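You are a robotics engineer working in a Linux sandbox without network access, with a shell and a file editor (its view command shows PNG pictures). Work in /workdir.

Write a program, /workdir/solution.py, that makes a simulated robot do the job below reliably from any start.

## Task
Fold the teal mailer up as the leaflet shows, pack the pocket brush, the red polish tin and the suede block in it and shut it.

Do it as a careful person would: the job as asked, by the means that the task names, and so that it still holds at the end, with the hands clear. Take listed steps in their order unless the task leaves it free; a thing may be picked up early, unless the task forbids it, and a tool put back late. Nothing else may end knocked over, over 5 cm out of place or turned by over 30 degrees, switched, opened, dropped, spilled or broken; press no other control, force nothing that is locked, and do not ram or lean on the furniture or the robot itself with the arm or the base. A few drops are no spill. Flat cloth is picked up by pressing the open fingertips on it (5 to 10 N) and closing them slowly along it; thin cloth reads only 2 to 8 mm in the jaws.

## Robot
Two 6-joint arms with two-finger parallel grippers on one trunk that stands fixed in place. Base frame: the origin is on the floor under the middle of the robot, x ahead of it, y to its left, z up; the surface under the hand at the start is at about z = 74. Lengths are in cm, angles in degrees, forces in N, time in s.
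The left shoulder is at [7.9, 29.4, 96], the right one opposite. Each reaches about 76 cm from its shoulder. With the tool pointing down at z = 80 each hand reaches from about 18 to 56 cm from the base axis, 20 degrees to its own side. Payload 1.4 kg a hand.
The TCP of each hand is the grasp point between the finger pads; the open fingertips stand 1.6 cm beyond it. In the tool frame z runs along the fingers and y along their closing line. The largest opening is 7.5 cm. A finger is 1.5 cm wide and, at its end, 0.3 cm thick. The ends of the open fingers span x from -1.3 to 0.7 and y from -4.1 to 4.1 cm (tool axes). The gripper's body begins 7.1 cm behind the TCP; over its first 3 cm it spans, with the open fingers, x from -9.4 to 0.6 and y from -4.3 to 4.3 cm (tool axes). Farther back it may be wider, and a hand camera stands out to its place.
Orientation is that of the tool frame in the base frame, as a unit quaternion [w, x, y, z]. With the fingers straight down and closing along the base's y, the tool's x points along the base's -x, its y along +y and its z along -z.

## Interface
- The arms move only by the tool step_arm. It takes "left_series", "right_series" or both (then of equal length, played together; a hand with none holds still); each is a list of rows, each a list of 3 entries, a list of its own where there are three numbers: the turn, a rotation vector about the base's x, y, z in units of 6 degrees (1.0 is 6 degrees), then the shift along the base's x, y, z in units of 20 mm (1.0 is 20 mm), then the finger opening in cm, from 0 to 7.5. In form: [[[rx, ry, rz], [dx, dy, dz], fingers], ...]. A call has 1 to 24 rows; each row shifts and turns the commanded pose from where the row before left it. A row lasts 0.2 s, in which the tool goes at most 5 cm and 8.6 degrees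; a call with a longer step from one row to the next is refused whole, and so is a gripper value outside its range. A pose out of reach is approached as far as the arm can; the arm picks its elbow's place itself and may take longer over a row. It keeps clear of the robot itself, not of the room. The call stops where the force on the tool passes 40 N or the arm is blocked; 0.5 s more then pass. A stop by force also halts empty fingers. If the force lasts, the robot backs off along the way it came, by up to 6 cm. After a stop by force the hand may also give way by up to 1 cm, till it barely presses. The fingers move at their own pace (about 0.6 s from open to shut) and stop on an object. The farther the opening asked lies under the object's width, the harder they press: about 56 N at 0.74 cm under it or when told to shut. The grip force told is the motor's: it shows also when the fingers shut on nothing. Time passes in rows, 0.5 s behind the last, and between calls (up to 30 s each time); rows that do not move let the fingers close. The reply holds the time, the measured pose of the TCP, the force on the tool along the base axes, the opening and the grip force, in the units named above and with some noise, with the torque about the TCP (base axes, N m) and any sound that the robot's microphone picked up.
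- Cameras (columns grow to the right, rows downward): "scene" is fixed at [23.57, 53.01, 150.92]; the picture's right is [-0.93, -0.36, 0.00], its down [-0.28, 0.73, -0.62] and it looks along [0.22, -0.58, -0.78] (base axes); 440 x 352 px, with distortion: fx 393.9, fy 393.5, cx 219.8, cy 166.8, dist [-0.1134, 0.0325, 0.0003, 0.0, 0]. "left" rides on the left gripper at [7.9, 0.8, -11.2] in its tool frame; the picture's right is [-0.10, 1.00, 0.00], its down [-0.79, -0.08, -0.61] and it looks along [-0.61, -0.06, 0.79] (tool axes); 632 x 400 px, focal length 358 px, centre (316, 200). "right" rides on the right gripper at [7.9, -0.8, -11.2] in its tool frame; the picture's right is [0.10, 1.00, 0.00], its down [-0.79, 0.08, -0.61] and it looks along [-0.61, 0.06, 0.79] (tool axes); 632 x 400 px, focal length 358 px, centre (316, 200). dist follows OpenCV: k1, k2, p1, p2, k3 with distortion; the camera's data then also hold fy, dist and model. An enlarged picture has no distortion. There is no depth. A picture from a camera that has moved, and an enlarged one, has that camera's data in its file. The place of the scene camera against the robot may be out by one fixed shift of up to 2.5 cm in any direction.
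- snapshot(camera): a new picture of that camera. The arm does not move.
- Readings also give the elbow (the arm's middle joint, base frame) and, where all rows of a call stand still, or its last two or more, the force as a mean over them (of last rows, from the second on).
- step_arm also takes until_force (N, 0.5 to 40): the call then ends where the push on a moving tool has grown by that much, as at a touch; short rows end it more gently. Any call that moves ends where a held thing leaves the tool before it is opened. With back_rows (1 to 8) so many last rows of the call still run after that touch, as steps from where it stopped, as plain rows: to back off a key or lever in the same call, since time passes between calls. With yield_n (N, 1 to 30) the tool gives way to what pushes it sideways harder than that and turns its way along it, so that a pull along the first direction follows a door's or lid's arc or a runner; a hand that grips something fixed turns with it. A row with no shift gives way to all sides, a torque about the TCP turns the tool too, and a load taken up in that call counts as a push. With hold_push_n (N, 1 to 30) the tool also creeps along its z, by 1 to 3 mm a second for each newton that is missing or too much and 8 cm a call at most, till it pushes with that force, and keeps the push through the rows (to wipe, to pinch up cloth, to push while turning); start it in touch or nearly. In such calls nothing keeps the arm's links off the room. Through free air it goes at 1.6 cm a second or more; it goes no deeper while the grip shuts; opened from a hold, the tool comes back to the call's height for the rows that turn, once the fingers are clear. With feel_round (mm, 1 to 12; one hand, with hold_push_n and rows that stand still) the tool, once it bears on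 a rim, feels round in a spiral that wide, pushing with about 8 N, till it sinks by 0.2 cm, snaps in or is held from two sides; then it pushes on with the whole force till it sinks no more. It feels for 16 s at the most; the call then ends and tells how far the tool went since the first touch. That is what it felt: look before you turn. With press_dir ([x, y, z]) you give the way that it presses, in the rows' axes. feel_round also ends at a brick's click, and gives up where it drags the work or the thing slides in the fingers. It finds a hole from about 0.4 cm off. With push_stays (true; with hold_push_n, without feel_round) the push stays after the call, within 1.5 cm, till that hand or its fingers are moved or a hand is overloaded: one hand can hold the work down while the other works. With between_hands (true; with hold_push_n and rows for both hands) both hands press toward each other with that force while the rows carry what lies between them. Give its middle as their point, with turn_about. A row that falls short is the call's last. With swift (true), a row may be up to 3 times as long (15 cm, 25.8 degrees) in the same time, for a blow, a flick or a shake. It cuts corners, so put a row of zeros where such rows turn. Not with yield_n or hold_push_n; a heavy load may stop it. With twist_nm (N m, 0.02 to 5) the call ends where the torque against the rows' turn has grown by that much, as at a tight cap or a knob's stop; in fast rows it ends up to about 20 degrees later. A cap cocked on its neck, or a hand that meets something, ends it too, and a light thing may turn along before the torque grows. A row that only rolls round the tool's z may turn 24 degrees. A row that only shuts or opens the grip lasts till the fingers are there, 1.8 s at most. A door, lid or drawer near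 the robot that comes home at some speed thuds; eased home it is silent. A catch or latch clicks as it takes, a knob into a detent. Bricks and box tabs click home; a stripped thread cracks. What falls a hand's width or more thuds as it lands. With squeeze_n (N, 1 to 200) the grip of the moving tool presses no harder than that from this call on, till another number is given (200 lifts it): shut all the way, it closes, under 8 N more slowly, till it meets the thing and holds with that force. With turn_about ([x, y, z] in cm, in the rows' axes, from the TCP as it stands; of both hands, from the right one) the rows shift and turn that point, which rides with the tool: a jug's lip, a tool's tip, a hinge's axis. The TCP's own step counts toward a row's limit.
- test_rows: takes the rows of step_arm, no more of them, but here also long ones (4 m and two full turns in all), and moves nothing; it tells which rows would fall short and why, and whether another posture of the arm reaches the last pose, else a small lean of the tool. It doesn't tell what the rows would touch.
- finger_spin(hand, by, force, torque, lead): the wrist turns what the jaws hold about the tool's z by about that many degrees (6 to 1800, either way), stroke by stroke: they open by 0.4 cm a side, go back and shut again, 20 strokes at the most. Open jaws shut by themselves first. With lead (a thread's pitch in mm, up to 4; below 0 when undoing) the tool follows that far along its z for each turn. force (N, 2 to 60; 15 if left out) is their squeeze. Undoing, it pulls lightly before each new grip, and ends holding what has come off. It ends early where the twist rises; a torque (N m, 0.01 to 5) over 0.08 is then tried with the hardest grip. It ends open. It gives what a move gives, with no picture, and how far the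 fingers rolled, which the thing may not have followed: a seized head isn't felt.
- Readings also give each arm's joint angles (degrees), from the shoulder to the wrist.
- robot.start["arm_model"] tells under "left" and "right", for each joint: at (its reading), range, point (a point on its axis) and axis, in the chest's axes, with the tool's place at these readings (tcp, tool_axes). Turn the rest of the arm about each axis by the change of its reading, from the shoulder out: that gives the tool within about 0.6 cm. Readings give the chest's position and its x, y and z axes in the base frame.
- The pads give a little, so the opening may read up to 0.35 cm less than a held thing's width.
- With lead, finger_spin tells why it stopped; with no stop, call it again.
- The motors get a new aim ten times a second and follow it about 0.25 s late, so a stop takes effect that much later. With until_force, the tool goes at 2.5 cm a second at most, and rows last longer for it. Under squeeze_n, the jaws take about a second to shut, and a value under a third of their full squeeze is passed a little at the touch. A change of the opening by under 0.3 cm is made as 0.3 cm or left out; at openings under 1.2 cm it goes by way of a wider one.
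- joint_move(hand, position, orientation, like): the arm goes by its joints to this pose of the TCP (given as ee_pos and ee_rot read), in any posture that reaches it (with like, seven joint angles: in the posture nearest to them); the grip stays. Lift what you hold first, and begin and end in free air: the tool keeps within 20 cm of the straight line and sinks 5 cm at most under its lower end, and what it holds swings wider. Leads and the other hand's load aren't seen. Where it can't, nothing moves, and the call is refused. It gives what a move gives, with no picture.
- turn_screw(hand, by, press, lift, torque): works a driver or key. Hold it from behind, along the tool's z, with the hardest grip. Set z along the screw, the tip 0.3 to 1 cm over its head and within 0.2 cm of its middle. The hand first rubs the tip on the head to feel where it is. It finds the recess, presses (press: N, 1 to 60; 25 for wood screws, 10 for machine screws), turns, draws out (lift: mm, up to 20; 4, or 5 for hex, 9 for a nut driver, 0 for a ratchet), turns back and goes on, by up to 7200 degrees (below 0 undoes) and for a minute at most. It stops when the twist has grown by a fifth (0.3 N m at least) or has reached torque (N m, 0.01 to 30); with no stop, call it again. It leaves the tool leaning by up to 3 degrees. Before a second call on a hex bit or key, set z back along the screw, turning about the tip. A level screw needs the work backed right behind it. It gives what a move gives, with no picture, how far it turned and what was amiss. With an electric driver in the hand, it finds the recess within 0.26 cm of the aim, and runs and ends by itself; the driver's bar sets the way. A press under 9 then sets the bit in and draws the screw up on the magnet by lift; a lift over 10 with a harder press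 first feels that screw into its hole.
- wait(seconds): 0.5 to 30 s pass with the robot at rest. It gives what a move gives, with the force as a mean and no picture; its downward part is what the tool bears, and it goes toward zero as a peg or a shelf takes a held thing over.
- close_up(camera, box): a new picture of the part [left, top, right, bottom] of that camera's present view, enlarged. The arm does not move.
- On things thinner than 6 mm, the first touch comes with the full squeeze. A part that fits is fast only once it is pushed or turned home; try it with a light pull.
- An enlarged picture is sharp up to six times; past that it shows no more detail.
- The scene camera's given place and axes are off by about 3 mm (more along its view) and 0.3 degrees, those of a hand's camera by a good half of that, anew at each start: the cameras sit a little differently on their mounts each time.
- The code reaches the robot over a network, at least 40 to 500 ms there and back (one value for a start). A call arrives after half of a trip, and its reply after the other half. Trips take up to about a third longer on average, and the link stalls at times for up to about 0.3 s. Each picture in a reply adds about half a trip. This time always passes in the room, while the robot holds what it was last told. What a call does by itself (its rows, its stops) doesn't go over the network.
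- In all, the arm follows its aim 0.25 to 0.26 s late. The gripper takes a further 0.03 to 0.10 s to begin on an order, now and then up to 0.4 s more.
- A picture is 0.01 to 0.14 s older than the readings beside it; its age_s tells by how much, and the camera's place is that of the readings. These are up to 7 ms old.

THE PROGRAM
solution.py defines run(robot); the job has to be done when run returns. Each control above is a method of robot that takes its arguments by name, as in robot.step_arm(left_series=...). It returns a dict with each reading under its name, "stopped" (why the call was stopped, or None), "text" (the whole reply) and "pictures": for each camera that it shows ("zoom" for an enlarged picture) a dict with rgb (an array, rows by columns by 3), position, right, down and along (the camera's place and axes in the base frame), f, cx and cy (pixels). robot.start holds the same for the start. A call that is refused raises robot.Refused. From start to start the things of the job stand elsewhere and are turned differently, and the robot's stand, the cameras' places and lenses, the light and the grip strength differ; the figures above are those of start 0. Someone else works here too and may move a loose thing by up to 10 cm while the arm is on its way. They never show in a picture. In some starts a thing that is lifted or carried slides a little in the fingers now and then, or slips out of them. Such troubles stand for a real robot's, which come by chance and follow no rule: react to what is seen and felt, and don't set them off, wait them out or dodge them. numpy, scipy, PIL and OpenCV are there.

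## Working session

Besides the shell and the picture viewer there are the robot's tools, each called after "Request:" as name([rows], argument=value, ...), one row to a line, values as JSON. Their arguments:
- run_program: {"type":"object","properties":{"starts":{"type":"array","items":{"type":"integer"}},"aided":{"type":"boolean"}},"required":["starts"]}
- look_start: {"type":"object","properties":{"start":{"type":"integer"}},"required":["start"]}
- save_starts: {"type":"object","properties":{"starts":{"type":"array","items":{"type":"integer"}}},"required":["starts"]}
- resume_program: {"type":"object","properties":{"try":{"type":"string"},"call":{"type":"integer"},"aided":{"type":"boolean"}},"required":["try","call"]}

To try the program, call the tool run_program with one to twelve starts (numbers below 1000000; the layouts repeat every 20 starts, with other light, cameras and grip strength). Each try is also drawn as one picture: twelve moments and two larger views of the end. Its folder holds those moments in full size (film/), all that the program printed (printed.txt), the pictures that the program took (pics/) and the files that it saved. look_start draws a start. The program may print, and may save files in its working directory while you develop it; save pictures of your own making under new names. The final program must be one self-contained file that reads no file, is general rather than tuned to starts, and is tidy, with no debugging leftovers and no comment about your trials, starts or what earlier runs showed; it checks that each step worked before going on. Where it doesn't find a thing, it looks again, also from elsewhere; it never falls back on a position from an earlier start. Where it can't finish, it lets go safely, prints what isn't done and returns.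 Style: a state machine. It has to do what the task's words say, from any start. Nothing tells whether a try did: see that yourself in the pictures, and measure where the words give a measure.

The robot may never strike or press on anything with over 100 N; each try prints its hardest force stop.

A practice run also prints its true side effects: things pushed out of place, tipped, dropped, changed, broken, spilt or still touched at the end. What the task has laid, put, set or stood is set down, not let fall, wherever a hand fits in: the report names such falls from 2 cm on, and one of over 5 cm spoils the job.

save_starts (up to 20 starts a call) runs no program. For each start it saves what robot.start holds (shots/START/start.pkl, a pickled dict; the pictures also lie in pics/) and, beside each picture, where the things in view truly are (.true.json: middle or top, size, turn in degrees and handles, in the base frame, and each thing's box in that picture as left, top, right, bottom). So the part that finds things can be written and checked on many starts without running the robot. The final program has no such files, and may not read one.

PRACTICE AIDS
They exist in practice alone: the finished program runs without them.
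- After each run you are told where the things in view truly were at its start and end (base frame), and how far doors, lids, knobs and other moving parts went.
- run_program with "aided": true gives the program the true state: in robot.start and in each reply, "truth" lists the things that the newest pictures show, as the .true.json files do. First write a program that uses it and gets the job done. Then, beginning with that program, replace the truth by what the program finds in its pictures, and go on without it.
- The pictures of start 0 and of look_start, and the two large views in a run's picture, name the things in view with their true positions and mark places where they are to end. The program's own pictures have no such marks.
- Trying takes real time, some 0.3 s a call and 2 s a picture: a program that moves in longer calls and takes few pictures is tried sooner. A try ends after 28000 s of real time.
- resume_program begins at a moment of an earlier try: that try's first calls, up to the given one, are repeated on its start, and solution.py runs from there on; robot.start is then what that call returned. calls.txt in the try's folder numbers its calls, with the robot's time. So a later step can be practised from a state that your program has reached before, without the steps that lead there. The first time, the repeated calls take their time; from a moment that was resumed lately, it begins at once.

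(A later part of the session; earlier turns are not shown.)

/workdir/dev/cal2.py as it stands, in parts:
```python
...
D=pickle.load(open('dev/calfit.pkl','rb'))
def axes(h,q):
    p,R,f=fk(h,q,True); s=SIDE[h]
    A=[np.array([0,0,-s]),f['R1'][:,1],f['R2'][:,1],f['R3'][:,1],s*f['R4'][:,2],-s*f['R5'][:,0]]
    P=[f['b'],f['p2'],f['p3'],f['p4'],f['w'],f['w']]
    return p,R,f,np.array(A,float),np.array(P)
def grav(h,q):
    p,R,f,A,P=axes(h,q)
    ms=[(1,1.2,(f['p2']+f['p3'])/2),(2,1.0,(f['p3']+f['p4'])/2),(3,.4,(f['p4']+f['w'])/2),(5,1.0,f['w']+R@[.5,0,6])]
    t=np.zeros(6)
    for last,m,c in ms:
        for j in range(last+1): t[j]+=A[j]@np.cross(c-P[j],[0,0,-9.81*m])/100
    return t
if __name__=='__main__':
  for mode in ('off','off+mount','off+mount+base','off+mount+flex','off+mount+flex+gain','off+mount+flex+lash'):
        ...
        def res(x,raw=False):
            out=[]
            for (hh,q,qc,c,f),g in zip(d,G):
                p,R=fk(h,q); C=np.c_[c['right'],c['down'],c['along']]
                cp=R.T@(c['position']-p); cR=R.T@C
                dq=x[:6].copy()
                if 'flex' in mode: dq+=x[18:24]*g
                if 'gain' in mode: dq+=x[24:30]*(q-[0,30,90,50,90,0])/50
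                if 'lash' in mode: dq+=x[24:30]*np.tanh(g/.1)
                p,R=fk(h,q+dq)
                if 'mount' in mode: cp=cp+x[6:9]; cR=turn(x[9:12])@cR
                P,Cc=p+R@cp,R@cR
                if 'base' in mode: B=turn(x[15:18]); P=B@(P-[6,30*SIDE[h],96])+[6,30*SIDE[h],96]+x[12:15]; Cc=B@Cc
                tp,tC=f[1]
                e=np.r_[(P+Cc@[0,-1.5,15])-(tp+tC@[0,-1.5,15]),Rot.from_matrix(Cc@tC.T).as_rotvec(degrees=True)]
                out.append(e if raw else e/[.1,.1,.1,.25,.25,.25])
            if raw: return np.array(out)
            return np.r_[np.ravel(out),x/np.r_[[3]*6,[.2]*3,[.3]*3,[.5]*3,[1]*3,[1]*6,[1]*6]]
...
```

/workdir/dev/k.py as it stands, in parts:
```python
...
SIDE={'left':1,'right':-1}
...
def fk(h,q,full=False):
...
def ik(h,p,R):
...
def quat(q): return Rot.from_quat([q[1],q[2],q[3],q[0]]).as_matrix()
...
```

```bash
cd /workdir && cat > dev/cal3.py <<'EOF'
import sys,pickle
exec(open('dev/cal2.py').read().split("if __name__")[0])
# linear model selection: error twist at the fingertip as linear function of features
def skew(v): return np.array([[0,-v[2],v[1]],[v[2],0,-v[0]],[-v[1],v[0],0]])
def feats(h,q,c):
    p,R,f,A,P=axes(h,q); C=np.c_[c['right'],c['down'],c['along']]; x=c['position']+C@[0,-1.5,15]; g=grav(h,q)
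    k=np.pi/180; F={}
    rot=lambda a,o: np.r_[np.cross(a,x-o)*k,a]
    tr=lambda a: np.r_[a,0,0,0]
    for j in range(6):
        F['off%d'%j]=rot(A[j],P[j]); F['flex%d'%j]=rot(A[j],P[j])*g[j]; F['lash%d'%j]=rot(A[j],P[j])*np.tanh(g[j]/.05)
        F['gain%d'%j]=rot(A[j],P[j])*(q[j]-[0,30,90,50,90,0][j])/50
        F['sin%d'%j]=rot(A[j],P[j])*np.sin(np.radians(q[j]));F['cos%d'%j]=rot(A[j],P[j])*np.cos(np.radians(q[j]))
    for i,n in enumerate('xyz'):
        e=np.eye(3)[i]
        F['bt'+n]=tr(e); F['br'+n]=rot(e,f['b']); F['mt'+n]=tr(R[:,i]); F['mr'+n]=rot(R[:,i],c['position'])
        for L,o in (('R1','p2'),('R2','p3'),('R3','p4'),('R4','w'),('R5','w')):
            F[L+'t'+n]=tr(f[L][:,i]); F[L+'r'+n]=rot(f[L][:,i],f[o])
    return F,x,C
def data(s,h):
    X=[];Y=[];W=[]
    for hh,q,qc,c,f in D[s]:
        if hh!=h or f[3]<60: continue
        F,x,C=feats(h,q,c); tp,tC=f[1]
        y=np.r_[tp+tC@[0,-1.5,15]-x,Rot.from_matrix(tC@C.T).as_rotvec(degrees=True)]
        X.append(np.array(list(F.values())).T);Y.append(y)
    return list(F),np.array(X),np.array(Y)
if __name__=='__main__':
    S={(s,h):data(s,h) for s in D for h in SIDE}
    names=S[0,'left'][0]; w=1/np.array([.1,.1,.1,.25,.25,.25])
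    def fit(sel,show=False):
        tot=0
        for k,(n,X,Y) in S.items():
            A=(X[:,:,sel]*w[:,None]).reshape(-1,len(sel)); b=(Y*w).ravel()
            x=np.linalg.solve(A.T@A+np.eye(len(sel))*.1,A.T@b); e=(b-A@x); tot+=e@e
            if show: print(k,x,(e.reshape(-1,6)/w).std(0))
        return tot
    sel=[names.index('off%d'%j) for j in range(6)]
    print(fit(sel))
    for it in range(12):
        sc=sorted((fit(sel+[i]),i) for i in range(len(names)) if i not in sel)
        print([(names[i],round(v)) for v,i in sc[:4]]); sel.append(sc[0][1])
    print([names[i] for i in sel]); fit(sel,True)
    sel=[names.index(n) for n in ['off%d'%j for j in range(6)]+'btx bty btz brx bry brz mtx mty mtz mrx mry mrz'.split()]
    print([names[i] for i in sel]); print(fit(sel,True))
EOF
time python3 dev/cal3.py
```

```text
2432.552935570274
[('btx', 1162), ('R1tx', 1666), ('R3tx', 1809), ('R3tz', 1810)]
[('mtx', 783), ('mry', 996), ('bry', 1044), ('R5tx', 1056)]
[('R5tx', 669), ('mtz', 669), ('bry', 683), ('R4tz', 685)]
[('bry', 587), ('R5ty', 612), ('mty', 617), ('mrz', 617)]
[('mry', 547), ('mty', 549), ('mrz', 549), ('R4tz', 558)]
[('mty', 510), ('mrz', 511), ('cos0', 516), ('gain0', 517)]
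[('cos0', 480), ('gain0', 480), ('sin0', 480), ('lash3', 482)]
[('flex4', 447), ('cos4', 449), ('gain4', 449), ('lash3', 450)]
[('lash3', 418), ('flex3', 429), ('btz', 430), ('R1tz', 430)]
[('R1rx', 405), ('btz', 405), ('R1tz', 405), ('sin0', 406)]
[('sin0', 392), ('btz', 393), ('R1tz', 393), ('R4tz', 394)]
[('R4tz', 381), ('R5tz', 381), ('btz', 382), ('R1tz', 382)]
['off0', 'off1', 'off2', 'off3', 'off4', 'off5', 'btx', 'mtx', 'R5tx', 'bry', 'mry', 'mty', 'cos0', 'flex4', 'lash3', 'R1rx', 'sin0', 'R4tz']
(0, 'left') [ 2.7   0.87 -0.07 -0.78  2.49  2.27 -0.31  0.27 -0.2  -0.82  0.08 -0.05 -1.19  1.52  0.08 -0.38 -1.76  0.  ] [0.06 0.07 0.03 0.11 0.06 0.15]
(0, 'right') [-2.11  1.09  0.57  1.21  0.03 -0.66  1.02 -0.48  0.21 -1.04 -0.22 -0.    2.06  1.22  0.13  0.23  0.88 -0.29] [0.06 0.07 0.04 0.09 0.08 0.13]
(9, 'left') [ 2.15  1.22 -0.51 -3.17  4.04 -2.94 -1.71 -0.    0.12 -1.42 -0.03 -0.07  0.15  1.33 -0.24 -0.79 -1.1   0.23] [0.11 0.14 0.11 0.25 0.21 0.17]
(9, 'right') [-0.41  0.63  0.03  3.56  0.94  2.92  1.39 -0.12  0.54 -0.71 -0.34 -0.1   0.54  1.55  0.16  0.42 -0.48 -0.03] [0.12 0.1  0.09 0.11 0.17 0.16]
(14, 'left') [ 0.91  0.14  0.18 -1.28  0.16  1.23 -0.43  0.18 -0.09 -0.24 -0.12 -0.01 -0.41  1.42  0.1   0.03 -1.26 -0.09] [0.06 0.07 0.03 0.1  0.14 0.1 ]
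(14, 'right') [-1.88  0.39  0.33  2.1   0.02  0.81  1.17 -0.14  0.18 -0.25 -0.13 -0.12  1.81  1.24  0.14 -0.2   0.95 -0.17] [0.07 0.07 0.04 0.09 0.09 0.14]
['off0', 'off1', 'off2', 'off3', 'off4', 'off5', 'btx', 'bty', 'btz', 'brx', 'bry', 'brz', 'mtx', 'mty', 'mtz', 'mrx', 'mry', 'mrz']
(0, 'left') [ 0.27  0.24  0.39 -0.84  2.25  1.06 -0.22 -0.18 -0.03  0.18 -0.53 -0.27  0.28 -0.27 -0.24  0.11  0.03 -1.08] [0.07 0.08 0.04 0.12 0.06 0.15]
(0, 'right') [-0.01  0.33  0.9   1.43 -0.06 -0.42  0.99 -0.09 -0.19 -0.17 -0.78 -0.01 -0.45 -0.04  0.23 -0.06 -0.25 -0.2 ] [0.09 0.09 0.04 0.12 0.12 0.17]
(9, 'left') [ 0.7   0.55 -0.09 -3.74  3.67 -1.77 -1.58 -0.16  0.5   0.22 -0.75 -0.7  -0.04  0.2   0.41  0.1  -0.05  1.25] [0.11 0.16 0.12 0.28 0.21 0.2 ]
(9, 'right') [ 0.01  0.2   0.23  3.66  0.82  1.59  1.5  -0.14 -0.07  0.05 -0.44  0.01 -0.11  0.26  0.53 -0.03 -0.31  1.53] [0.13 0.11 0.09 0.15 0.17 0.19]
(14, 'left') [-0.   -0.41  0.76 -1.36  0.28  0.63 -0.31 -0.    0.15  0.18 -0.05  0.    0.19 -0.13  0.03  0.2  -0.17 -0.73] [0.06 0.09 0.04 0.11 0.1  0.13]
(14, 'right') [ 0.07 -0.32  0.53  2.46  0.17  0.47  1.16 -0.02 -0.22 -0.28 -0.05  0.07 -0.13 -0.05  0.17  0.1  -0.16  0.33] [0.08 0.08 0.04 0.09 0.12 0.15]
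473.41081647590164
real	0m1.093s
user	0m1.155s
sys	0m0.069s
```

```bash
cd /workdir && cat dev/fric.py; cat > dev/fric2.py <<'EOF'
import sys,pickle
exec(open('dev/cal2.py').read().split("if __name__")[0])
T,E=pickle.load(open('runs/012_start9/cal.pkl','rb'))
for h in ['right']:
    prev=None
    for i,(hh,c,r,p) in enumerate([e for e in E if e[0]==h][:36]):
        q=ik(h,r[h+'_ee_pos'],quat(r[h+'_ee_rot'])); qc=ik(h,*c)
        if prev is not None: print('B' if p else ' ','dq',np.clip(q-prev,-9,9).round(1),'lag',(qc-q),'g',grav(h,q)[1:5].round(1))
        prev=q
print(r.keys()); print(r['right_joint angles'],q)
EOF
python3 dev/fric2.py
```

```text
import sys,pickle; sys.path.insert(0,'dev')
from k import *
np.set_printoptions(precision=2,suppress=True,linewidth=150)
for s in (0,9,14):
    T,D=pickle.load(open(f'runs/012_start{s}/cal.pkl','rb'))
    for h in SIDE:
        E=[(ik(h,*c),ik(h,r[h+'_ee_pos'],quat(r[h+'_ee_rot']))) for hh,c,r,p in D if hh==h]
        C=np.array([e[0] for e in E]);Q=np.array([e[1] for e in E])
        e=(C-Q)[1:]; dq=np.diff(Q,axis=0); o=[]
        for j in range(6):
            up=e[dq[:,j]>.4,j]; dn=e[dq[:,j]<-.4,j]
            o.append('%.2f(%.2f)/%.2f(%.2f)'%(up.mean(),up.std(),dn.mean(),dn.std()))
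        print(s,h[0],' '.join(o))
  dq [ 0.8  0.4 -1.9  1.6  1.4  1.8] lag [ 0.41  0.46 -0.09 -0.18  0.38  0.81] g [6.6 4.7 0.3 0. ]
  dq [ 0.   0.2  0.  -1.3 -0.6  1.6] lag [ 0.21  0.66  0.51 -0.48 -0.27  0.54] g [6.6 4.7 0.3 0. ]
  dq [ 0.   2.4 -4.1  3.7 -0.2 -0. ] lag [ 0.3   0.52 -0.26  0.17 -0.48 -0.33] g [6.9 4.7 0.2 0. ]
B dq [-1.   1.7 -1.3  0.1 -5.1  9. ] lag [-0.15  0.7  -0.59 -0.37 -0.23  0.52] g [7.2 4.7 0.3 0.1]
  dq [ 0.2  0.   0.1 -0.6 -0.4  0.3] lag [ 0.11  0.29  0.43 -0.44 -0.24  0.18] g [7.2 4.7 0.3 0.1]
  dq [ 0.2 -0.1  0.2 -0.9 -0.8 -0.1] lag [ 0.16 -0.11  0.13 -0.43 -0.48 -0.26] g [7.2 4.7 0.3 0.1]
  dq [-0.6 -0.7  2.3 -1.7 -2.2  0.1] lag [-0.35 -0.82 -0.13  0.01 -0.33 -0.17] g [7.1 4.7 0.3 0.1]
B dq [ 2.1  9.  -9.   9.   7.2 -9. ] lag [ 0.25  0.6   0.05  0.06  0.39 -0.48] g [11.7  4.9  0.2  0. ]
  dq [ 1.5  0.9 -0.3  0.2  2.4 -0.4] lag [ 0.21  1.14 -0.59 -0.16  0.51 -0.55] g [11.7  4.9  0.2 -0. ]
  dq [ 0.2  0.5 -1.7  1.9  0.2  0.3] lag [-0.11  1.19 -1.04  0.64  0.04 -0.32] g [11.7  4.9  0.2 -0. ]
  dq [-0.   3.  -4.4  3.6 -0.3 -1.2] lag [ 0.04  1.49 -1.75  1.08 -0.03 -0.39] g [11.9  4.8  0.1 -0. ]
B dq [-7.6 -9.   9.  -3.7 -3.6  9. ] lag [-0.1  -1.05  0.67 -0.87 -0.23  0.64] g [ 9.   4.6 -0.   0.1]
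  dq [-0.2  0.1 -0.2  0.3  0.6  1.5] lag [-0.21  0.02 -0.5   0.01  0.44  0.4 ] g [ 9.   4.6 -0.   0.1]
  dq [ 0.2  1.6 -3.8  2.9  0.8 -0. ] lag [ 0.13  0.71 -0.64  0.37  0.48 -0.05] g [ 9.2  4.6 -0.   0. ]
  dq [ 0.5  1.6 -3.4  3.5  0.  -0.8] lag [ 0.34  0.9  -1.03  0.88  0.09 -0.43] g [ 9.3  4.6 -0.1  0. ]
B dq [ 9.   9.  -9.  -8.5  5.8  9. ] lag [ 0.02  1.4  -1.71  0.52  0.46  0.57] g [10.5  4.8  0.1 -0. ]
  dq [ 0.1  5.1 -7.6  4.  -0.3 -0.5] lag [ 0.07  1.4  -1.81  1.12 -0.31 -0.43] g [10.9  4.8  0.1 -0. ]
  dq [ 0.2  1.  -0.9  0.2 -2.   1.5] lag [ 0.04  0.67 -0.31 -0.32 -0.39  0.34] g [11.   4.8  0.1  0. ]
  dq [ 0.3 -1.3  4.1 -2.1 -0.4 -0.3] lag [ 0.26 -1.76  0.94 -1.07 -0.26 -0.27] g [10.9  4.7  0.1  0. ]
B dq [-9.  -9.   9.  -9.  -6.7 -9. ] lag [-0.16 -1.24  0.65 -0.38 -0.32 -0.24] g [10.   4.9  0.3  0. ]
  dq [ 1.1 -0.  -1.1  0.6  0.7  0.2] lag [ 0.09  0.37 -0.63  0.48  0.01 -0.21] g [10.   4.9  0.3  0. ]
  dq [-0.4 -0.8  1.7 -0.7  0.1 -2. ] lag [-0.1  -1.49  0.73 -0.73  0.37 -0.29] g [9.9 4.9 0.3 0. ]
  dq [-0.3  0.3 -1.9 -0.2 -0.2 -1.5] lag [-0.22  1.07 -0.37  0.01 -0.14 -0.62] g [10.   5.   0.3  0. ]
B dq [-3.3  9.  -9.   9.   3.   9. ] lag [-0.3   0.55  0.33 -0.2   0.07  0.14] g [11.2  4.7 -0.   0. ]
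  dq [ 0.2  3.7 -8.6  6.4  1.4  1.2] lag [-0.07  1.08 -1.03  0.48  0.2   0.27] g [11.4  4.7 -0.   0. ]
  dq [ 1.3  0.2 -0.6  0.4  2.   0.4] lag [ 0.3   1.38 -1.15  0.67  0.46  0.4 ] g [11.5  4.7 -0.   0. ]
  dq [-0.2  3.1 -6.9  3.2  0.7 -0.3] lag [ 0.17  0.84  0.16  2.03  0.27 -0.16] g [11.7  4.7 -0.   0. ]
B dq [-6.4 -9.   9.  -9.  -9.  -9. ] lag [-0.37 -1.06  0.68 -0.67 -0.8  -0.44] g [8.7 4.8 0.3 0.2]
  dq [ 0.7 -0.  -1.7  0.2  1.6  0.9] lag [ 0.2   0.35 -0.26  0.17  0.25  0.23] g [8.8 4.9 0.3 0.2]
  dq [ 0.5  0.   0.7  0.4  1.  -0.4] lag [ 0.25 -1.49  1.29 -0.4   0.47 -0.04] g [8.7 4.8 0.3 0.2]
  dq [-0.3 -0.1 -1.   0.  -0.4  0.9] lag [ 0.03  0.48  0.45 -0.3  -0.5   0.28] g [8.8 4.9 0.3 0.2]
B dq [ 3.5 -9.   9.  -9.   1.1 -9. ] lag [ 0.32 -0.66  0.51 -0.78  0.   -0.59] g [5.4 4.1 0.6 0.1]
  dq [ 0.5 -0.8  1.9 -1.3  1.7  0.3] lag [-0.04 -0.4   0.18 -0.4   0.16  0.06] g [5.2 4.1 0.6 0.1]
  dq [-0.4  0.1  0.2 -1.6 -1.2  0.9] lag [-0.41  0.26  0.35 -0.46 -0.6   0.16] g [5.3 4.1 0.6 0.1]
  dq [ 0.9  0.8  0.1 -0.2 -0.4 -0.1] lag [ 0.2   0.51 -0.08 -0.06 -0.15 -0.31] g [5.3 4.  0.6 0.1]
dict_keys(['stopped', 'time', 'left_ee_pos', 'left_ee_rot', 'left_contact_force', 'left_wrist_torque', 'left_finger_gap', 'left_gripper_force', 'left_joint angles', 'left_elbow', 'right_ee_pos', 'right_ee_rot', 'right_contact_force', 'right_wrist_torque', 'right_finger_gap', 'right_gripper_force', 'right_joint angles', 'right_elbow', "right joints allow a turn about the tool's z of", 'chest position', 'chest axes', 'truth', 'pictures'])
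[25.2, 9.6, 0.0, 137.4, 6.3, 74.6, -13.8] [ 25.22   9.5  137.46   6.33  74.63 -13.92]
```

```bash
cd /workdir && cat > dev/fric3.py <<'EOF'
import sys,pickle
exec(open('dev/cal2.py').read().split("if __name__")[0])
for s in (0,9,14):
  T,E=pickle.load(open(f'runs/012_start{s}/cal.pkl','rb'))
  for h in SIDE:
    E2=[e for e in E if e[0]==h]
    Q=np.array([ik(h,r[h+'_ee_pos'],quat(r[h+'_ee_rot'])) for _,c,r,p in E2]); C=np.array([ik(h,*c) for _,c,r,p in E2]); big=np.array([p is not None for _,c,r,p in E2])
    G=np.array([grav(h,q) for q in Q])
    def res(x):
        out=[]
        for i in range(1,len(Q)):
            if big[i]: continue
            c=C[i]+x[6:12]+x[12:18]*G[i]/10; f=x[:6]
            q=np.clip(Q[i-1],c-f,c+f); p,R=fk(h,q); P,W=fk(h,Q[i])
            out.append(np.r_[p-P,Rot.from_matrix(R@W.T).as_rotvec(degrees=True)*.3])
        return np.array(out)
    r=least_squares(lambda x:np.r_[res(x).ravel(),.05*x[6:]],np.r_[.3,.8,.5,.4,.4,.4,np.zeros(12)])
    e0=np.array([fk(h,a)[0]-fk(h,b)[0] for a,b in zip(Q,C)])
    print(s,h,r.x[:6],r.x[6:12],r.x[13:15],'rms',res(r.x).std(0),'raw',e0.mean(0),e0.std(0))
EOF
python3 dev/fric3.py
```

```text
0 left [0.27 0.73 0.46 0.34 0.42 0.41] [-0.06 -0.06  1.85  0.18  0.04 -0.09] [ 0.11 -3.9 ] rms [0.09 0.1  0.11 0.06 0.07 0.05] raw [-0.05  0.13 -0.06] [0.17 0.15 0.33]
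0 right [0.29 0.94 0.46 0.32 0.46 0.49] [-0.07 -0.03 -0.2  -0.04  0.11  0.06] [0.26 0.3 ] rms [0.08 0.09 0.14 0.06 0.07 0.05] raw [ 0.08 -0.03 -0.06] [0.18 0.16 0.41]
9 left [0.24 0.87 0.46 0.26 0.34 0.36] [-0.02 -0.02  0.24  0.14 -0.16  0.09] [ 0.25 -0.66] rms [0.11 0.1  0.18 0.07 0.09 0.04] raw [-0.08  0.01 -0.07] [0.16 0.2  0.47]
9 right [0.18 1.07 0.86 1.14 0.32 0.39] [ 0.02  0.76  2.69 -0.45  0.04  0.13] [-0.75 -5.26] rms [0.53 0.26 0.18 0.2  0.38 0.05] raw [0.07 0.04 0.07] [0.51 0.29 0.38]
14 left [0.26 0.82 0.56 0.48 0.34 0.44] [ 0.1  -0.12  0.45  0.01 -0.03  0.1 ] [ 0.29 -0.73] rms [0.08 0.08 0.08 0.04 0.06 0.04] raw [-0.09 -0.06 -0.09] [0.15 0.16 0.34]
14 right [0.28 0.84 0.43 0.35 0.52 0.34] [ 0.01  0.45  0.86  0.03 -0.05 -0.01] [-0.29 -1.62] rms [0.09 0.09 0.12 0.05 0.07 0.05] raw [-0.06 -0.02 -0.13] [0.18 0.19 0.43]
```

```bash
cd /workdir && python3 - <<'EOF'
import pickle,cv2,numpy as np
ims=[]
for s in (0,9,14):
    T,E=pickle.load(open(f'runs/012_start{s}/cal.pkl','rb'))
    P=[p['rgb'] for h,c,r,p in E if p and h=='left']
    g=[r['left_finger_gap'] for h,c,r,p in E if p and h=='left']
    print(g[:3])
    ims.append(np.hstack([P[0],np.percentile(np.array(P),85,axis=0).astype(np.uint8)]))
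cv2.imwrite('view/a.png',np.vstack(ims)[...,::-1])
EOF
```

```text
[7.49, 7.49, 7.49]
[7.51, 7.51, 7.51]
[7.5, 7.5, 7.5]
```

View /workdir/view/a.png

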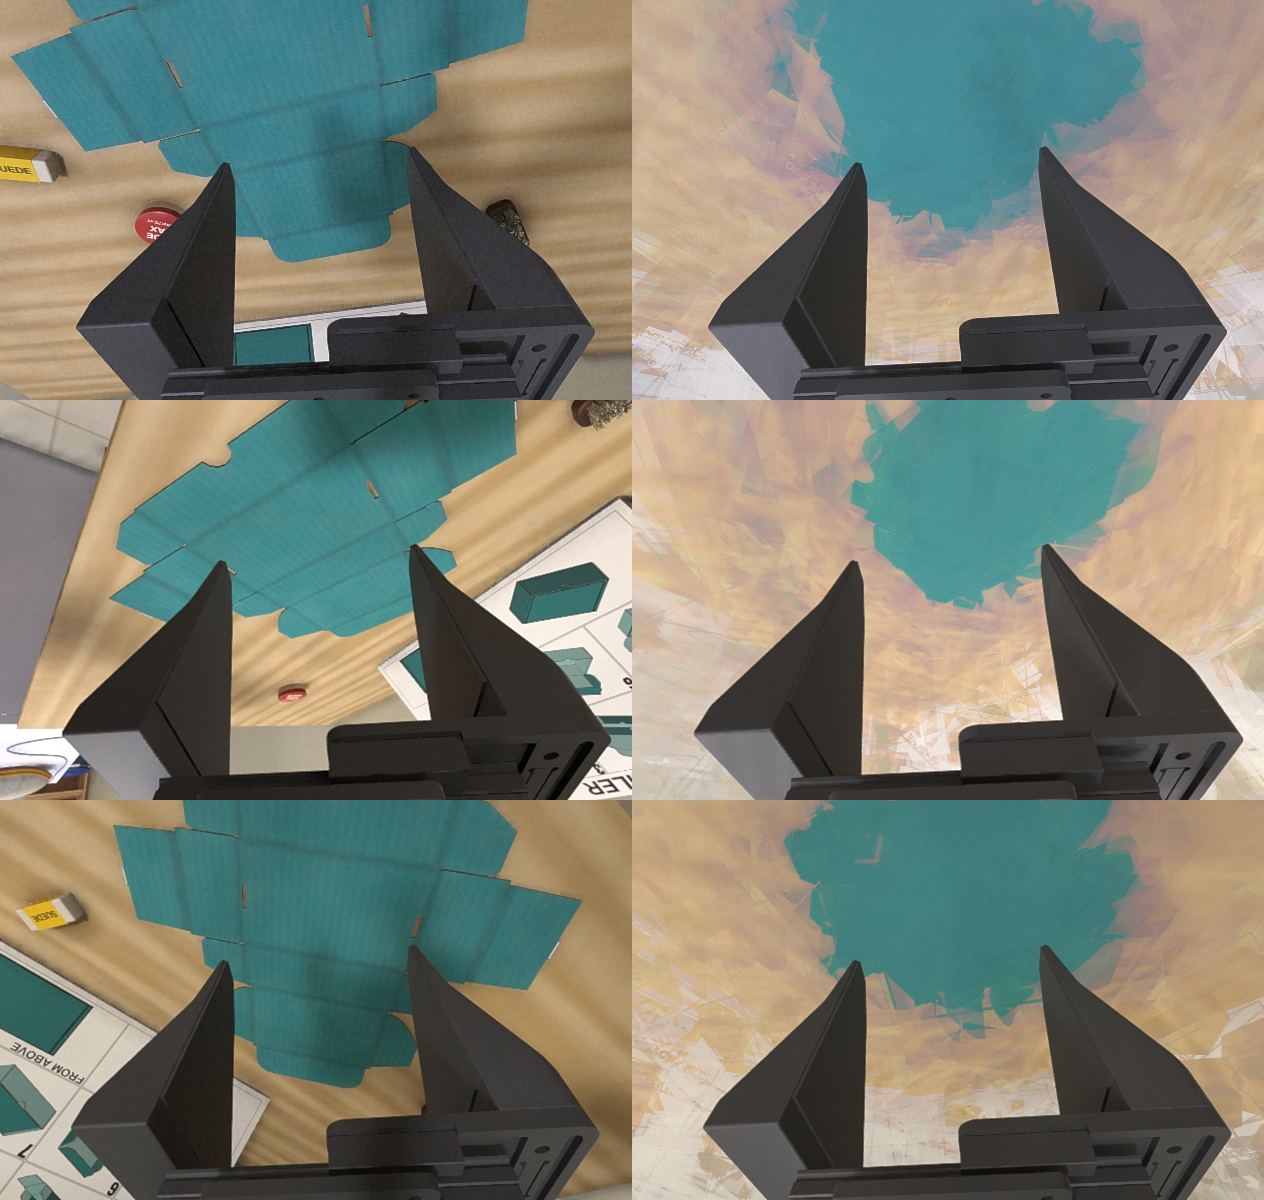

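```bash
cd /workdir && cat > dev/mount.py <<'EOF'
import sys,pickle
exec(open('dev/cal2.py').read().split("if __name__")[0])
from scipy.ndimage import map_coordinates
np.set_printoptions(precision=3,suppress=True,linewidth=170)
for h in SIDE:
  for s in range(0,20,2):
    S=pickle.load(open(f'shots/{s}/start.pkl','rb')); c=S['pictures'][h]; R=quat(S[h+'_ee_rot'])
    print(h,s,R.T@(c['position']-S[h+'_ee_pos']),R.T@c['along'],R.T@c['right'],round(c['f'],1),c['cx'],c['cy'],c.get('dist'))
for s in (0,9,14):
    T,E=pickle.load(open(f'runs/012_start{s}/cal.pkl','rb'))
    for h in SIDE:
        P=[p for hh,c,r,p in E if p and hh==h]; c=P[0]
        m=np.percentile(np.array([p['rgb'][...,1] for p in P]),85,axis=0).astype(np.float32)
        k=cv2.resize(m,None,fx=4,fy=4,interpolation=cv2.INTER_CUBIC)<95
        o=[]
        for x0,x1 in ((190,260),(380,450)):
            ys,xs=np.nonzero(k[120*4:220*4,x0*4:x1*4]); y0=ys.min(); sel=ys<y0+20
            o.append([(xs[sel].mean()/4+x0-316)/c['f']*14.6,(y0/4+120-200)/c['f']*14.6])
        print(s,h,np.ravel(o))
EOF
python3 dev/mount.py
```

```text
left 0 [  7.973   0.735 -11.27 ] [-0.609 -0.06   0.791] [-0.097  0.995  0.001] 358.4 316.0 200.0 None
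left 2 [  7.985   0.834 -11.283] [-0.61 -0.06  0.79] [-0.099  0.995 -0.   ] 358.4 316.0 200.0 None
left 4 [  7.921   0.697 -11.244] [-0.61  -0.061  0.79 ] [-0.099  0.995  0.001] 358.4 316.0 200.0 None
left 6 [  7.779   0.752 -11.267] [-0.61  -0.058  0.791] [-0.098  0.995 -0.002] 358.4 316.0 200.0 None
left 8 [  7.836   0.717 -11.276] [-0.61  -0.059  0.79 ] [-0.098  0.995 -0.001] 358.4 316.0 200.0 None
left 10 [  7.81    0.808 -11.23 ] [-0.61 -0.06  0.79] [-0.097  0.995  0.001] 358.4 316.0 200.0 None
left 12 [  7.893   0.814 -11.231] [-0.612 -0.059  0.789] [-0.097  0.995 -0.001] 358.4 316.0 200.0 None
left 14 [  7.845   0.683 -11.276] [-0.608 -0.06   0.791] [-0.098  0.995  0.   ] 358.4 316.0 200.0 None
left 16 [  7.889   0.866 -11.279] [-0.61  -0.057  0.791] [-0.095  0.996 -0.002] 358.4 316.0 200.0 None
left 18 [  7.947   0.719 -11.262] [-0.609 -0.058  0.791] [-0.096  0.995 -0.   ] 358.4 316.0 200.0 None
right 0 [  7.913  -0.683 -11.249] [-0.61   0.058  0.79 ] [0.096 0.995 0.001] 358.4 316.0 200.0 None
right 2 [  7.852  -0.73  -11.185] [-0.611  0.06   0.789] [ 0.098  0.995 -0.   ] 358.4 316.0 200.0 None
right 4 [  7.927  -0.772 -11.251] [-0.609  0.06   0.791] [ 0.098  0.995 -0.   ] 358.4 316.0 200.0 None
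right 6 [  7.936  -0.881 -11.19 ] [-0.61   0.062  0.79 ] [ 0.098  0.995 -0.002] 358.4 316.0 200.0 None
right 8 [  7.915  -0.813 -11.227] [-0.609  0.06   0.791] [ 0.097  0.995 -0.   ] 358.4 316.0 200.0 None
right 10 [  7.892  -0.863 -11.23 ] [-0.61  0.06  0.79] [ 0.098  0.995 -0.   ] 358.4 316.0 200.0 None
right 12 [  7.845  -0.771 -11.219] [-0.611  0.06   0.789] [ 0.096  0.995 -0.001] 358.4 316.0 200.0 None
right 14 [  7.93   -0.813 -11.202] [-0.608  0.061  0.791] [ 0.097  0.995 -0.002] 358.4 316.0 200.0 None
right 16 [  7.826  -0.799 -11.228] [-0.61   0.063  0.79 ] [ 0.101  0.995 -0.001] 358.4 316.0 200.0 None
right 18 [  7.937  -0.784 -11.225] [-0.608  0.061  0.791] [ 0.098  0.995 -0.002] 358.4 316.0 200.0 None
0 left [-3.701 -1.538  3.926 -2.179]
0 right [-3.982 -2.648  4.099 -1.945]
9 left [-3.857 -1.619  4.036 -2.271]
9 right [-3.856 -2.403  4.11  -1.741]
14 left [-3.756 -1.629  3.962 -2.251]
14 right [-2.986 -3.259  4.077 -1.64 ]
```

```bash
cd /workdir
cat > dev/tips.py <<'EOF'
import sys,pickle
exec(open('dev/cal2.py').read().split("if __name__")[0])
np.set_printoptions(precision=2,suppress=True,linewidth=170)
def tip(green,u,v):
    x0,y0=int(u)-22,int(v)-22
    p=cv2.resize(green[y0:y0+48,x0:x0+44],None,fx=4,fy=4,interpolation=cv2.INTER_CUBIC)
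    lo,hi=np.percentile(p[-40:],15),np.median(p[:40])
    if hi<1.5*lo+10: return [np.nan]*2
    n,lab=cv2.connectedComponents((p<(lo+hi)/2).astype(np.uint8)); k=np.bincount(lab[-1],minlength=2)[1:].argmax()+1
    ys,xs=np.nonzero(lab==k); top=np.sort(ys)[12]
    if top<4: return [np.nan]*2
    return x0+(xs[ys<top+24].mean()+.5)/4,y0+top/4
G={'left':[(226,162),(413,147)],'right':[(219,147),(406,162)]}
for h in SIDE:
  A=[]
  for s in range(20):
    c=pickle.load(open(f'shots/{s}/start.pkl','rb'))['pictures'][h]
    A.append(np.ravel([tip(c['rgb'][...,1].astype(np.float32),*g) for g in G[h]]))
  A=np.array(A); print(h,np.nanmedian(A,0),np.nanstd(A,0),np.isnan(A).sum(0))
  for s in (0,9,14):
    T,E=pickle.load(open(f'runs/012_start{s}/cal.pkl','rb'))
    m=np.percentile(np.array([p['rgb'][...,1] for hh,c,r,p in E if p and hh==h][:6]),80,axis=0).astype(np.float32)
    print(s,np.ravel([tip(m,*g) for g in G[h]]),A[s])
  sd=SIDE[h]; al=np.array([-.610,-.060*sd,.790]); r=np.array([-.098*sd,.995,0]); d=np.cross(al,r)
  for y in (-3.85,3.85):
    v=np.array([.6,y,1.6])-[7.9,.78*sd,-11.24]; print(316+358.4*(v@r)/(v@al),200+358.4*(v@d)/(v@al))
EOF
python3 dev/tips.py
```

```text
left [220.09 159.12 412.72 142.5 ] [3.23 2.53 2.7  2.72] [0 0 1 1]
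0 [225.12 162.5  412.64 146.75] [225.09 162.5  412.72 146.5 ]
9 [221.31 160.5  415.34 144.5 ] [221.27 160.5  415.52 144.25]
14 [223.77 160.5  413.66 145.25] [223.95 160.5  413.71 145.25]
222.23516377131182 157.30066773516916
409.7516249895923 141.10756199938945
right [220.35 142.25 411.82 159.25] [2.45 2.58 2.92 3.55] [1 1 5 5]
0 [218.02 135.5  416.96 152.5 ] [218.05 135.5     nan    nan]
9 [221.25 141.   417.07 157.75] [221.36 141.25    nan    nan]
14 [221.71 142.75 416.34 160.25] [221.62 143.      nan    nan]
222.2483750104077 141.10756199938945
409.7648362286882 157.30066773516916
```

```bash
cd /workdir && cat > dev/cal4.py <<'EOF'
exec(open('dev/cal3.py').read().split("if __name__")[0].replace("exec(open('dev/cal2.py').read().split(\"","exec(open('dev/cal2.py').read())#").replace("exec(open('dev/cal2.py').read())#","#"),globals()) if 0 else None
import sys,pickle
src=open('dev/cal2.py').read().split("if __name__")[0]; exec(src)
src=open('dev/cal3.py').read().rsplit("if __name__",1)[0].split('\n',2)[2]; exec(src)
TIPS={(0,'left'):[225.12,162.5,412.64,146.75],(9,'left'):[221.31,160.5,415.34,144.5],(14,'left'):[223.77,160.5,413.66,145.25],(0,'right'):[218.02,135.5,416.96,152.5],(9,'right'):[221.25,141.,417.07,157.75],(14,'right'):[221.71,142.75,416.34,160.25]}
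S={(s,h):data(s,h) for s in D for h in SIDE}
names=S[0,'left'][0]; w=1/np.array([.1,.1,.1,.2,.2,.2])
for (s,h),t in TIPS.items():
    _,q,_,c,_=[e for e in D[s] if e[0]==h][0]; p,R=fk(h,q); C=R.T@np.c_[c['right'],c['down'],c['along']]; cp=R.T@(c['position']-p)
    def f(x):
        d=(np.array([[.55,-3.93,1.6],[.55,3.93,1.6]])-cp-x)@C
        return (d[:,:2]/d[:,2:]*c['f']+[316,200]).ravel()-t
    r=least_squares(f,np.zeros(3)); TIPS[s,h]=r.x; print(s,h,r.x,r.fun)
own=['off%d'%j for j in range(6)]+'btx bty btz brx bry brz mtx mty mtz mrx mry mrz'.split()
sig=np.array([1,1,1,3,3,3,1,.3,.3,.5,.5,.5,.03,.03,.03,.15,.15,.15])
def fit(shared,own=own,sig=sig,show=False):
    so=[names.index(n) for n in own]; ss=[names.index(n) for n in shared]; n=len(so); N=n*6+len(ss); A=[];b=[]
    for i,(k,(_,X,Y)) in enumerate(S.items()):
        M=np.zeros((len(X)*6,N)); Xw=(X*w[:,None]).reshape(len(M),-1); M[:,i*n:i*n+n]=Xw[:,so]; M[:,6*n:]=Xw[:,ss]; A.append(M); b.append((Y*w).ravel())
    for i,k in enumerate(S):
        M=np.zeros((n,N)); M[:,i*n:i*n+n]=np.diag(1/sig); m=np.zeros(n); m[12:15]=TIPS[k]; A.append(M); b.append(m/sig)
    M=np.zeros((len(ss),N)); M[:,6*n:]=np.eye(len(ss))*.1; A.append(M); b.append(np.zeros(len(ss)))
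    x=np.linalg.lstsq(np.vstack(A),np.concatenate(b),rcond=None)[0]; e=np.vstack(A)@x-np.concatenate(b)
    if show:
        for i,k in enumerate(S): print(k,x[i*n:i*n+n],((A[i]@x-b[i]).reshape(-1,6)/w).std(0))
        print(shared,x[6*n:])
    return e@e
sh=[]; print(fit(sh,show=True))
for it in range(4):
    sc=sorted((fit(sh+[n]),n) for n in names if n not in sh); print([(n,round(v)) for v,n in sc[:4]]); sh.append(sc[0][1])
print(fit(['flex1','flex2','flex3','flex4'],show=True))
o=list(own); sg=sig
for it in range(4):
    sc=sorted((fit(['flex3','flex4'],o+[n],np.r_[sg,.5]),n) for n in names if n not in o); print([(n,round(v)) for v,n in sc[:4]]); o.append(sc[0][1]); sg=np.r_[sg,.5]
print(fit(['flex3','flex4'],o,sg,True))
EOF
sed -i 1d dev/cal4.py; python3 dev/cal4.py
```

```text
0 left [ 0.21 -0.06 -0.11] [ 0.02  0.26 -0.02 -0.25]
9 left [ 0.05 -0.05  0.23] [ 0.02  0.19 -0.02 -0.18]
14 left [ 0.1   0.01 -0.04] [ 0.06  0.64 -0.05 -0.62]
0 right [-0.52 -0.06  0.32] [ 0.01 -0.16 -0.01  0.16]
9 right [-0.28 -0.11  0.31] [-0.01  0.06  0.01 -0.06]
14 right [-0.18 -0.1   0.22] [-0.05  0.64  0.06 -0.66]
(0, 'left') [ 0.44  0.11  0.39 -0.84  2.27  2.14 -0.24 -0.14  0.09  0.24 -0.41 -0.11  0.24 -0.05 -0.11  0.1   0.04 -0.01] [0.07 0.09 0.04 0.12 0.06 0.15]
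(0, 'right') [ 0.01  0.16  1.02  1.3  -0.03 -0.48  0.96 -0.12 -0.09 -0.22 -0.69  0.   -0.5  -0.04  0.31 -0.07 -0.18 -0.11] [0.1  0.1  0.05 0.12 0.12 0.16]
(9, 'left') [ 1.14  0.38 -0.19 -3.57  3.73 -2.97 -1.53 -0.22  0.27  0.23 -0.63 -0.29  0.02 -0.06  0.25  0.09 -0.05  0.04] [0.11 0.16 0.12 0.28 0.21 0.19]
(9, 'right') [-0.03  0.14  0.2   3.68  0.87  3.11  1.42 -0.06 -0.3   0.07 -0.4  -0.01 -0.23 -0.11  0.32 -0.04 -0.22 -0.05] [0.13 0.13 0.1  0.16 0.17 0.19]
(14, 'left') [-0.02 -0.35  0.53 -1.19  0.27  1.32 -0.39  0.01  0.01  0.16 -0.1   0.01  0.13  0.01 -0.03  0.16 -0.11 -0.01] [0.06 0.09 0.04 0.11 0.11 0.12]
(14, 'right') [ 0.11 -0.3   0.56  2.39  0.18  0.77  1.15 -0.05 -0.15 -0.26 -0.04  0.03 -0.16 -0.1   0.21  0.09 -0.13  0.03] [0.08 0.08 0.04 0.1  0.11 0.15]
[] []
625.9745048708136
[('cos0', 588), ('gain0', 591), ('sin0', 593), ('R1tx', 598)]
[('flex4', 569), ('cos4', 569), ('gain4', 570), ('lash4', 570)]
[('lash3', 554), ('bry', 558), ('flex3', 560), ('cos3', 561)]
[('bry', 543), ('mtx', 548), ('R1tx', 549), ('R5ry', 550)]
(0, 'left') [ 0.45 -0.13  0.2  -0.77  2.25  2.14 -0.2  -0.17  0.01  0.11 -0.54 -0.11  0.24 -0.05 -0.11  0.08  0.06 -0.03] [0.07 0.08 0.03 0.09 0.05 0.15]
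(0, 'right') [ 0.01  0.04  0.73  1.45 -0.01 -0.5   0.99 -0.08 -0.21  0.02 -0.89  0.   -0.5  -0.04  0.32 -0.07 -0.17 -0.09] [0.09 0.09 0.04 0.1  0.1  0.16]
(9, 'left') [ 1.13  0.18 -0.39 -3.49  3.67 -2.98 -1.5  -0.26  0.13 -0.   -0.88 -0.28  0.02 -0.06  0.25  0.09 -0.    0.04] [0.12 0.16 0.12 0.28 0.21 0.19]
(9, 'right') [-0.02 -0.05  0.02  3.77  0.88  3.11  1.48 -0.03 -0.42  0.24 -0.65 -0.   -0.23 -0.11  0.33 -0.03 -0.2  -0.04] [0.13 0.12 0.1  0.14 0.18 0.18]
(14, 'left') [-0.03 -0.52  0.27 -1.14  0.29  1.31 -0.37 -0.01 -0.07  0.02 -0.26  0.01  0.13  0.01 -0.02  0.16 -0.08 -0.01] [0.06 0.09 0.03 0.09 0.08 0.13]
(14, 'right') [ 0.12 -0.52  0.31  2.48  0.15  0.77  1.19 -0.03 -0.27 -0.09 -0.22  0.03 -0.16 -0.1   0.22  0.08 -0.1   0.04] [0.07 0.08 0.04 0.08 0.09 0.16]
['flex1', 'flex2', 'flex3', 'flex4'] [0.03 0.06 0.26 0.7 ]
603.8141830236459
[('gain0', 564), ('sin0', 571), ('R1tx', 573), ('cos0', 574)]
[('lash3', 538), ('flex3', 549), ('R3rx', 554), ('flex2', 555)]
[('R3rx', 528), ('R1rx', 529), ('R5ty', 529), ('R1tx', 530)]
[('R1tx', 520), ('R5ty', 521), ('R5ry', 522), ('R3tx', 522)]
(0, 'left') [ 0.57  0.5  -0.08 -0.68  2.15  2.19 -0.25 -0.16  0.05  0.11 -0.52 -0.14  0.24 -0.05 -0.11  0.07  0.07 -0.01 -0.25  0.06  0.12 -0.15] [0.07 0.08 0.03 0.1  0.05 0.14]
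(0, 'right') [ 0.16  0.75  0.4   1.57 -0.08 -0.52  1.02 -0.05 -0.17 -0.01 -0.91  0.04 -0.5  -0.04  0.3  -0.02 -0.18 -0.11 -0.25  0.12  0.03 -0.24] [0.08 0.07 0.04 0.09 0.08 0.15]
(9, 'left') [ 1.39  0.93 -0.39 -3.5   3.66 -3.   -1.34 -0.25  0.34  0.11 -0.92 -0.35  0.01 -0.05  0.23  0.06 -0.02  0.   -0.27 -0.24 -0.19 -0.27] [0.12 0.14 0.12 0.26 0.2  0.17]
(9, 'right') [ 0.21  0.58 -0.27  3.79  0.93  3.02  1.58 -0.04 -0.34  0.12 -0.58  0.05 -0.23 -0.11  0.31  0.   -0.23 -0.05 -0.47  0.11  0.23 -0.28] [0.11 0.1  0.1  0.13 0.16 0.16]
(14, 'left') [ 0.14  0.   -0.07 -1.01  0.2   1.37 -0.37 -0.08 -0.05  0.08 -0.11 -0.03  0.13  0.01 -0.04  0.15 -0.08  0.   -0.4   0.06  0.17 -0.25] [0.05 0.07 0.03 0.09 0.09 0.1 ]
(14, 'right') [ 0.28  0.08  0.29  2.38  0.13  0.75  1.11 -0.07 -0.17 -0.1  -0.22  0.07 -0.16 -0.1   0.22  0.09 -0.1   0.03 -0.3   0.11  0.02 -0.03] [0.07 0.07 0.04 0.07 0.08 0.15]
['flex3', 'flex4'] [0.12 1.04]
520.1577541383906
```

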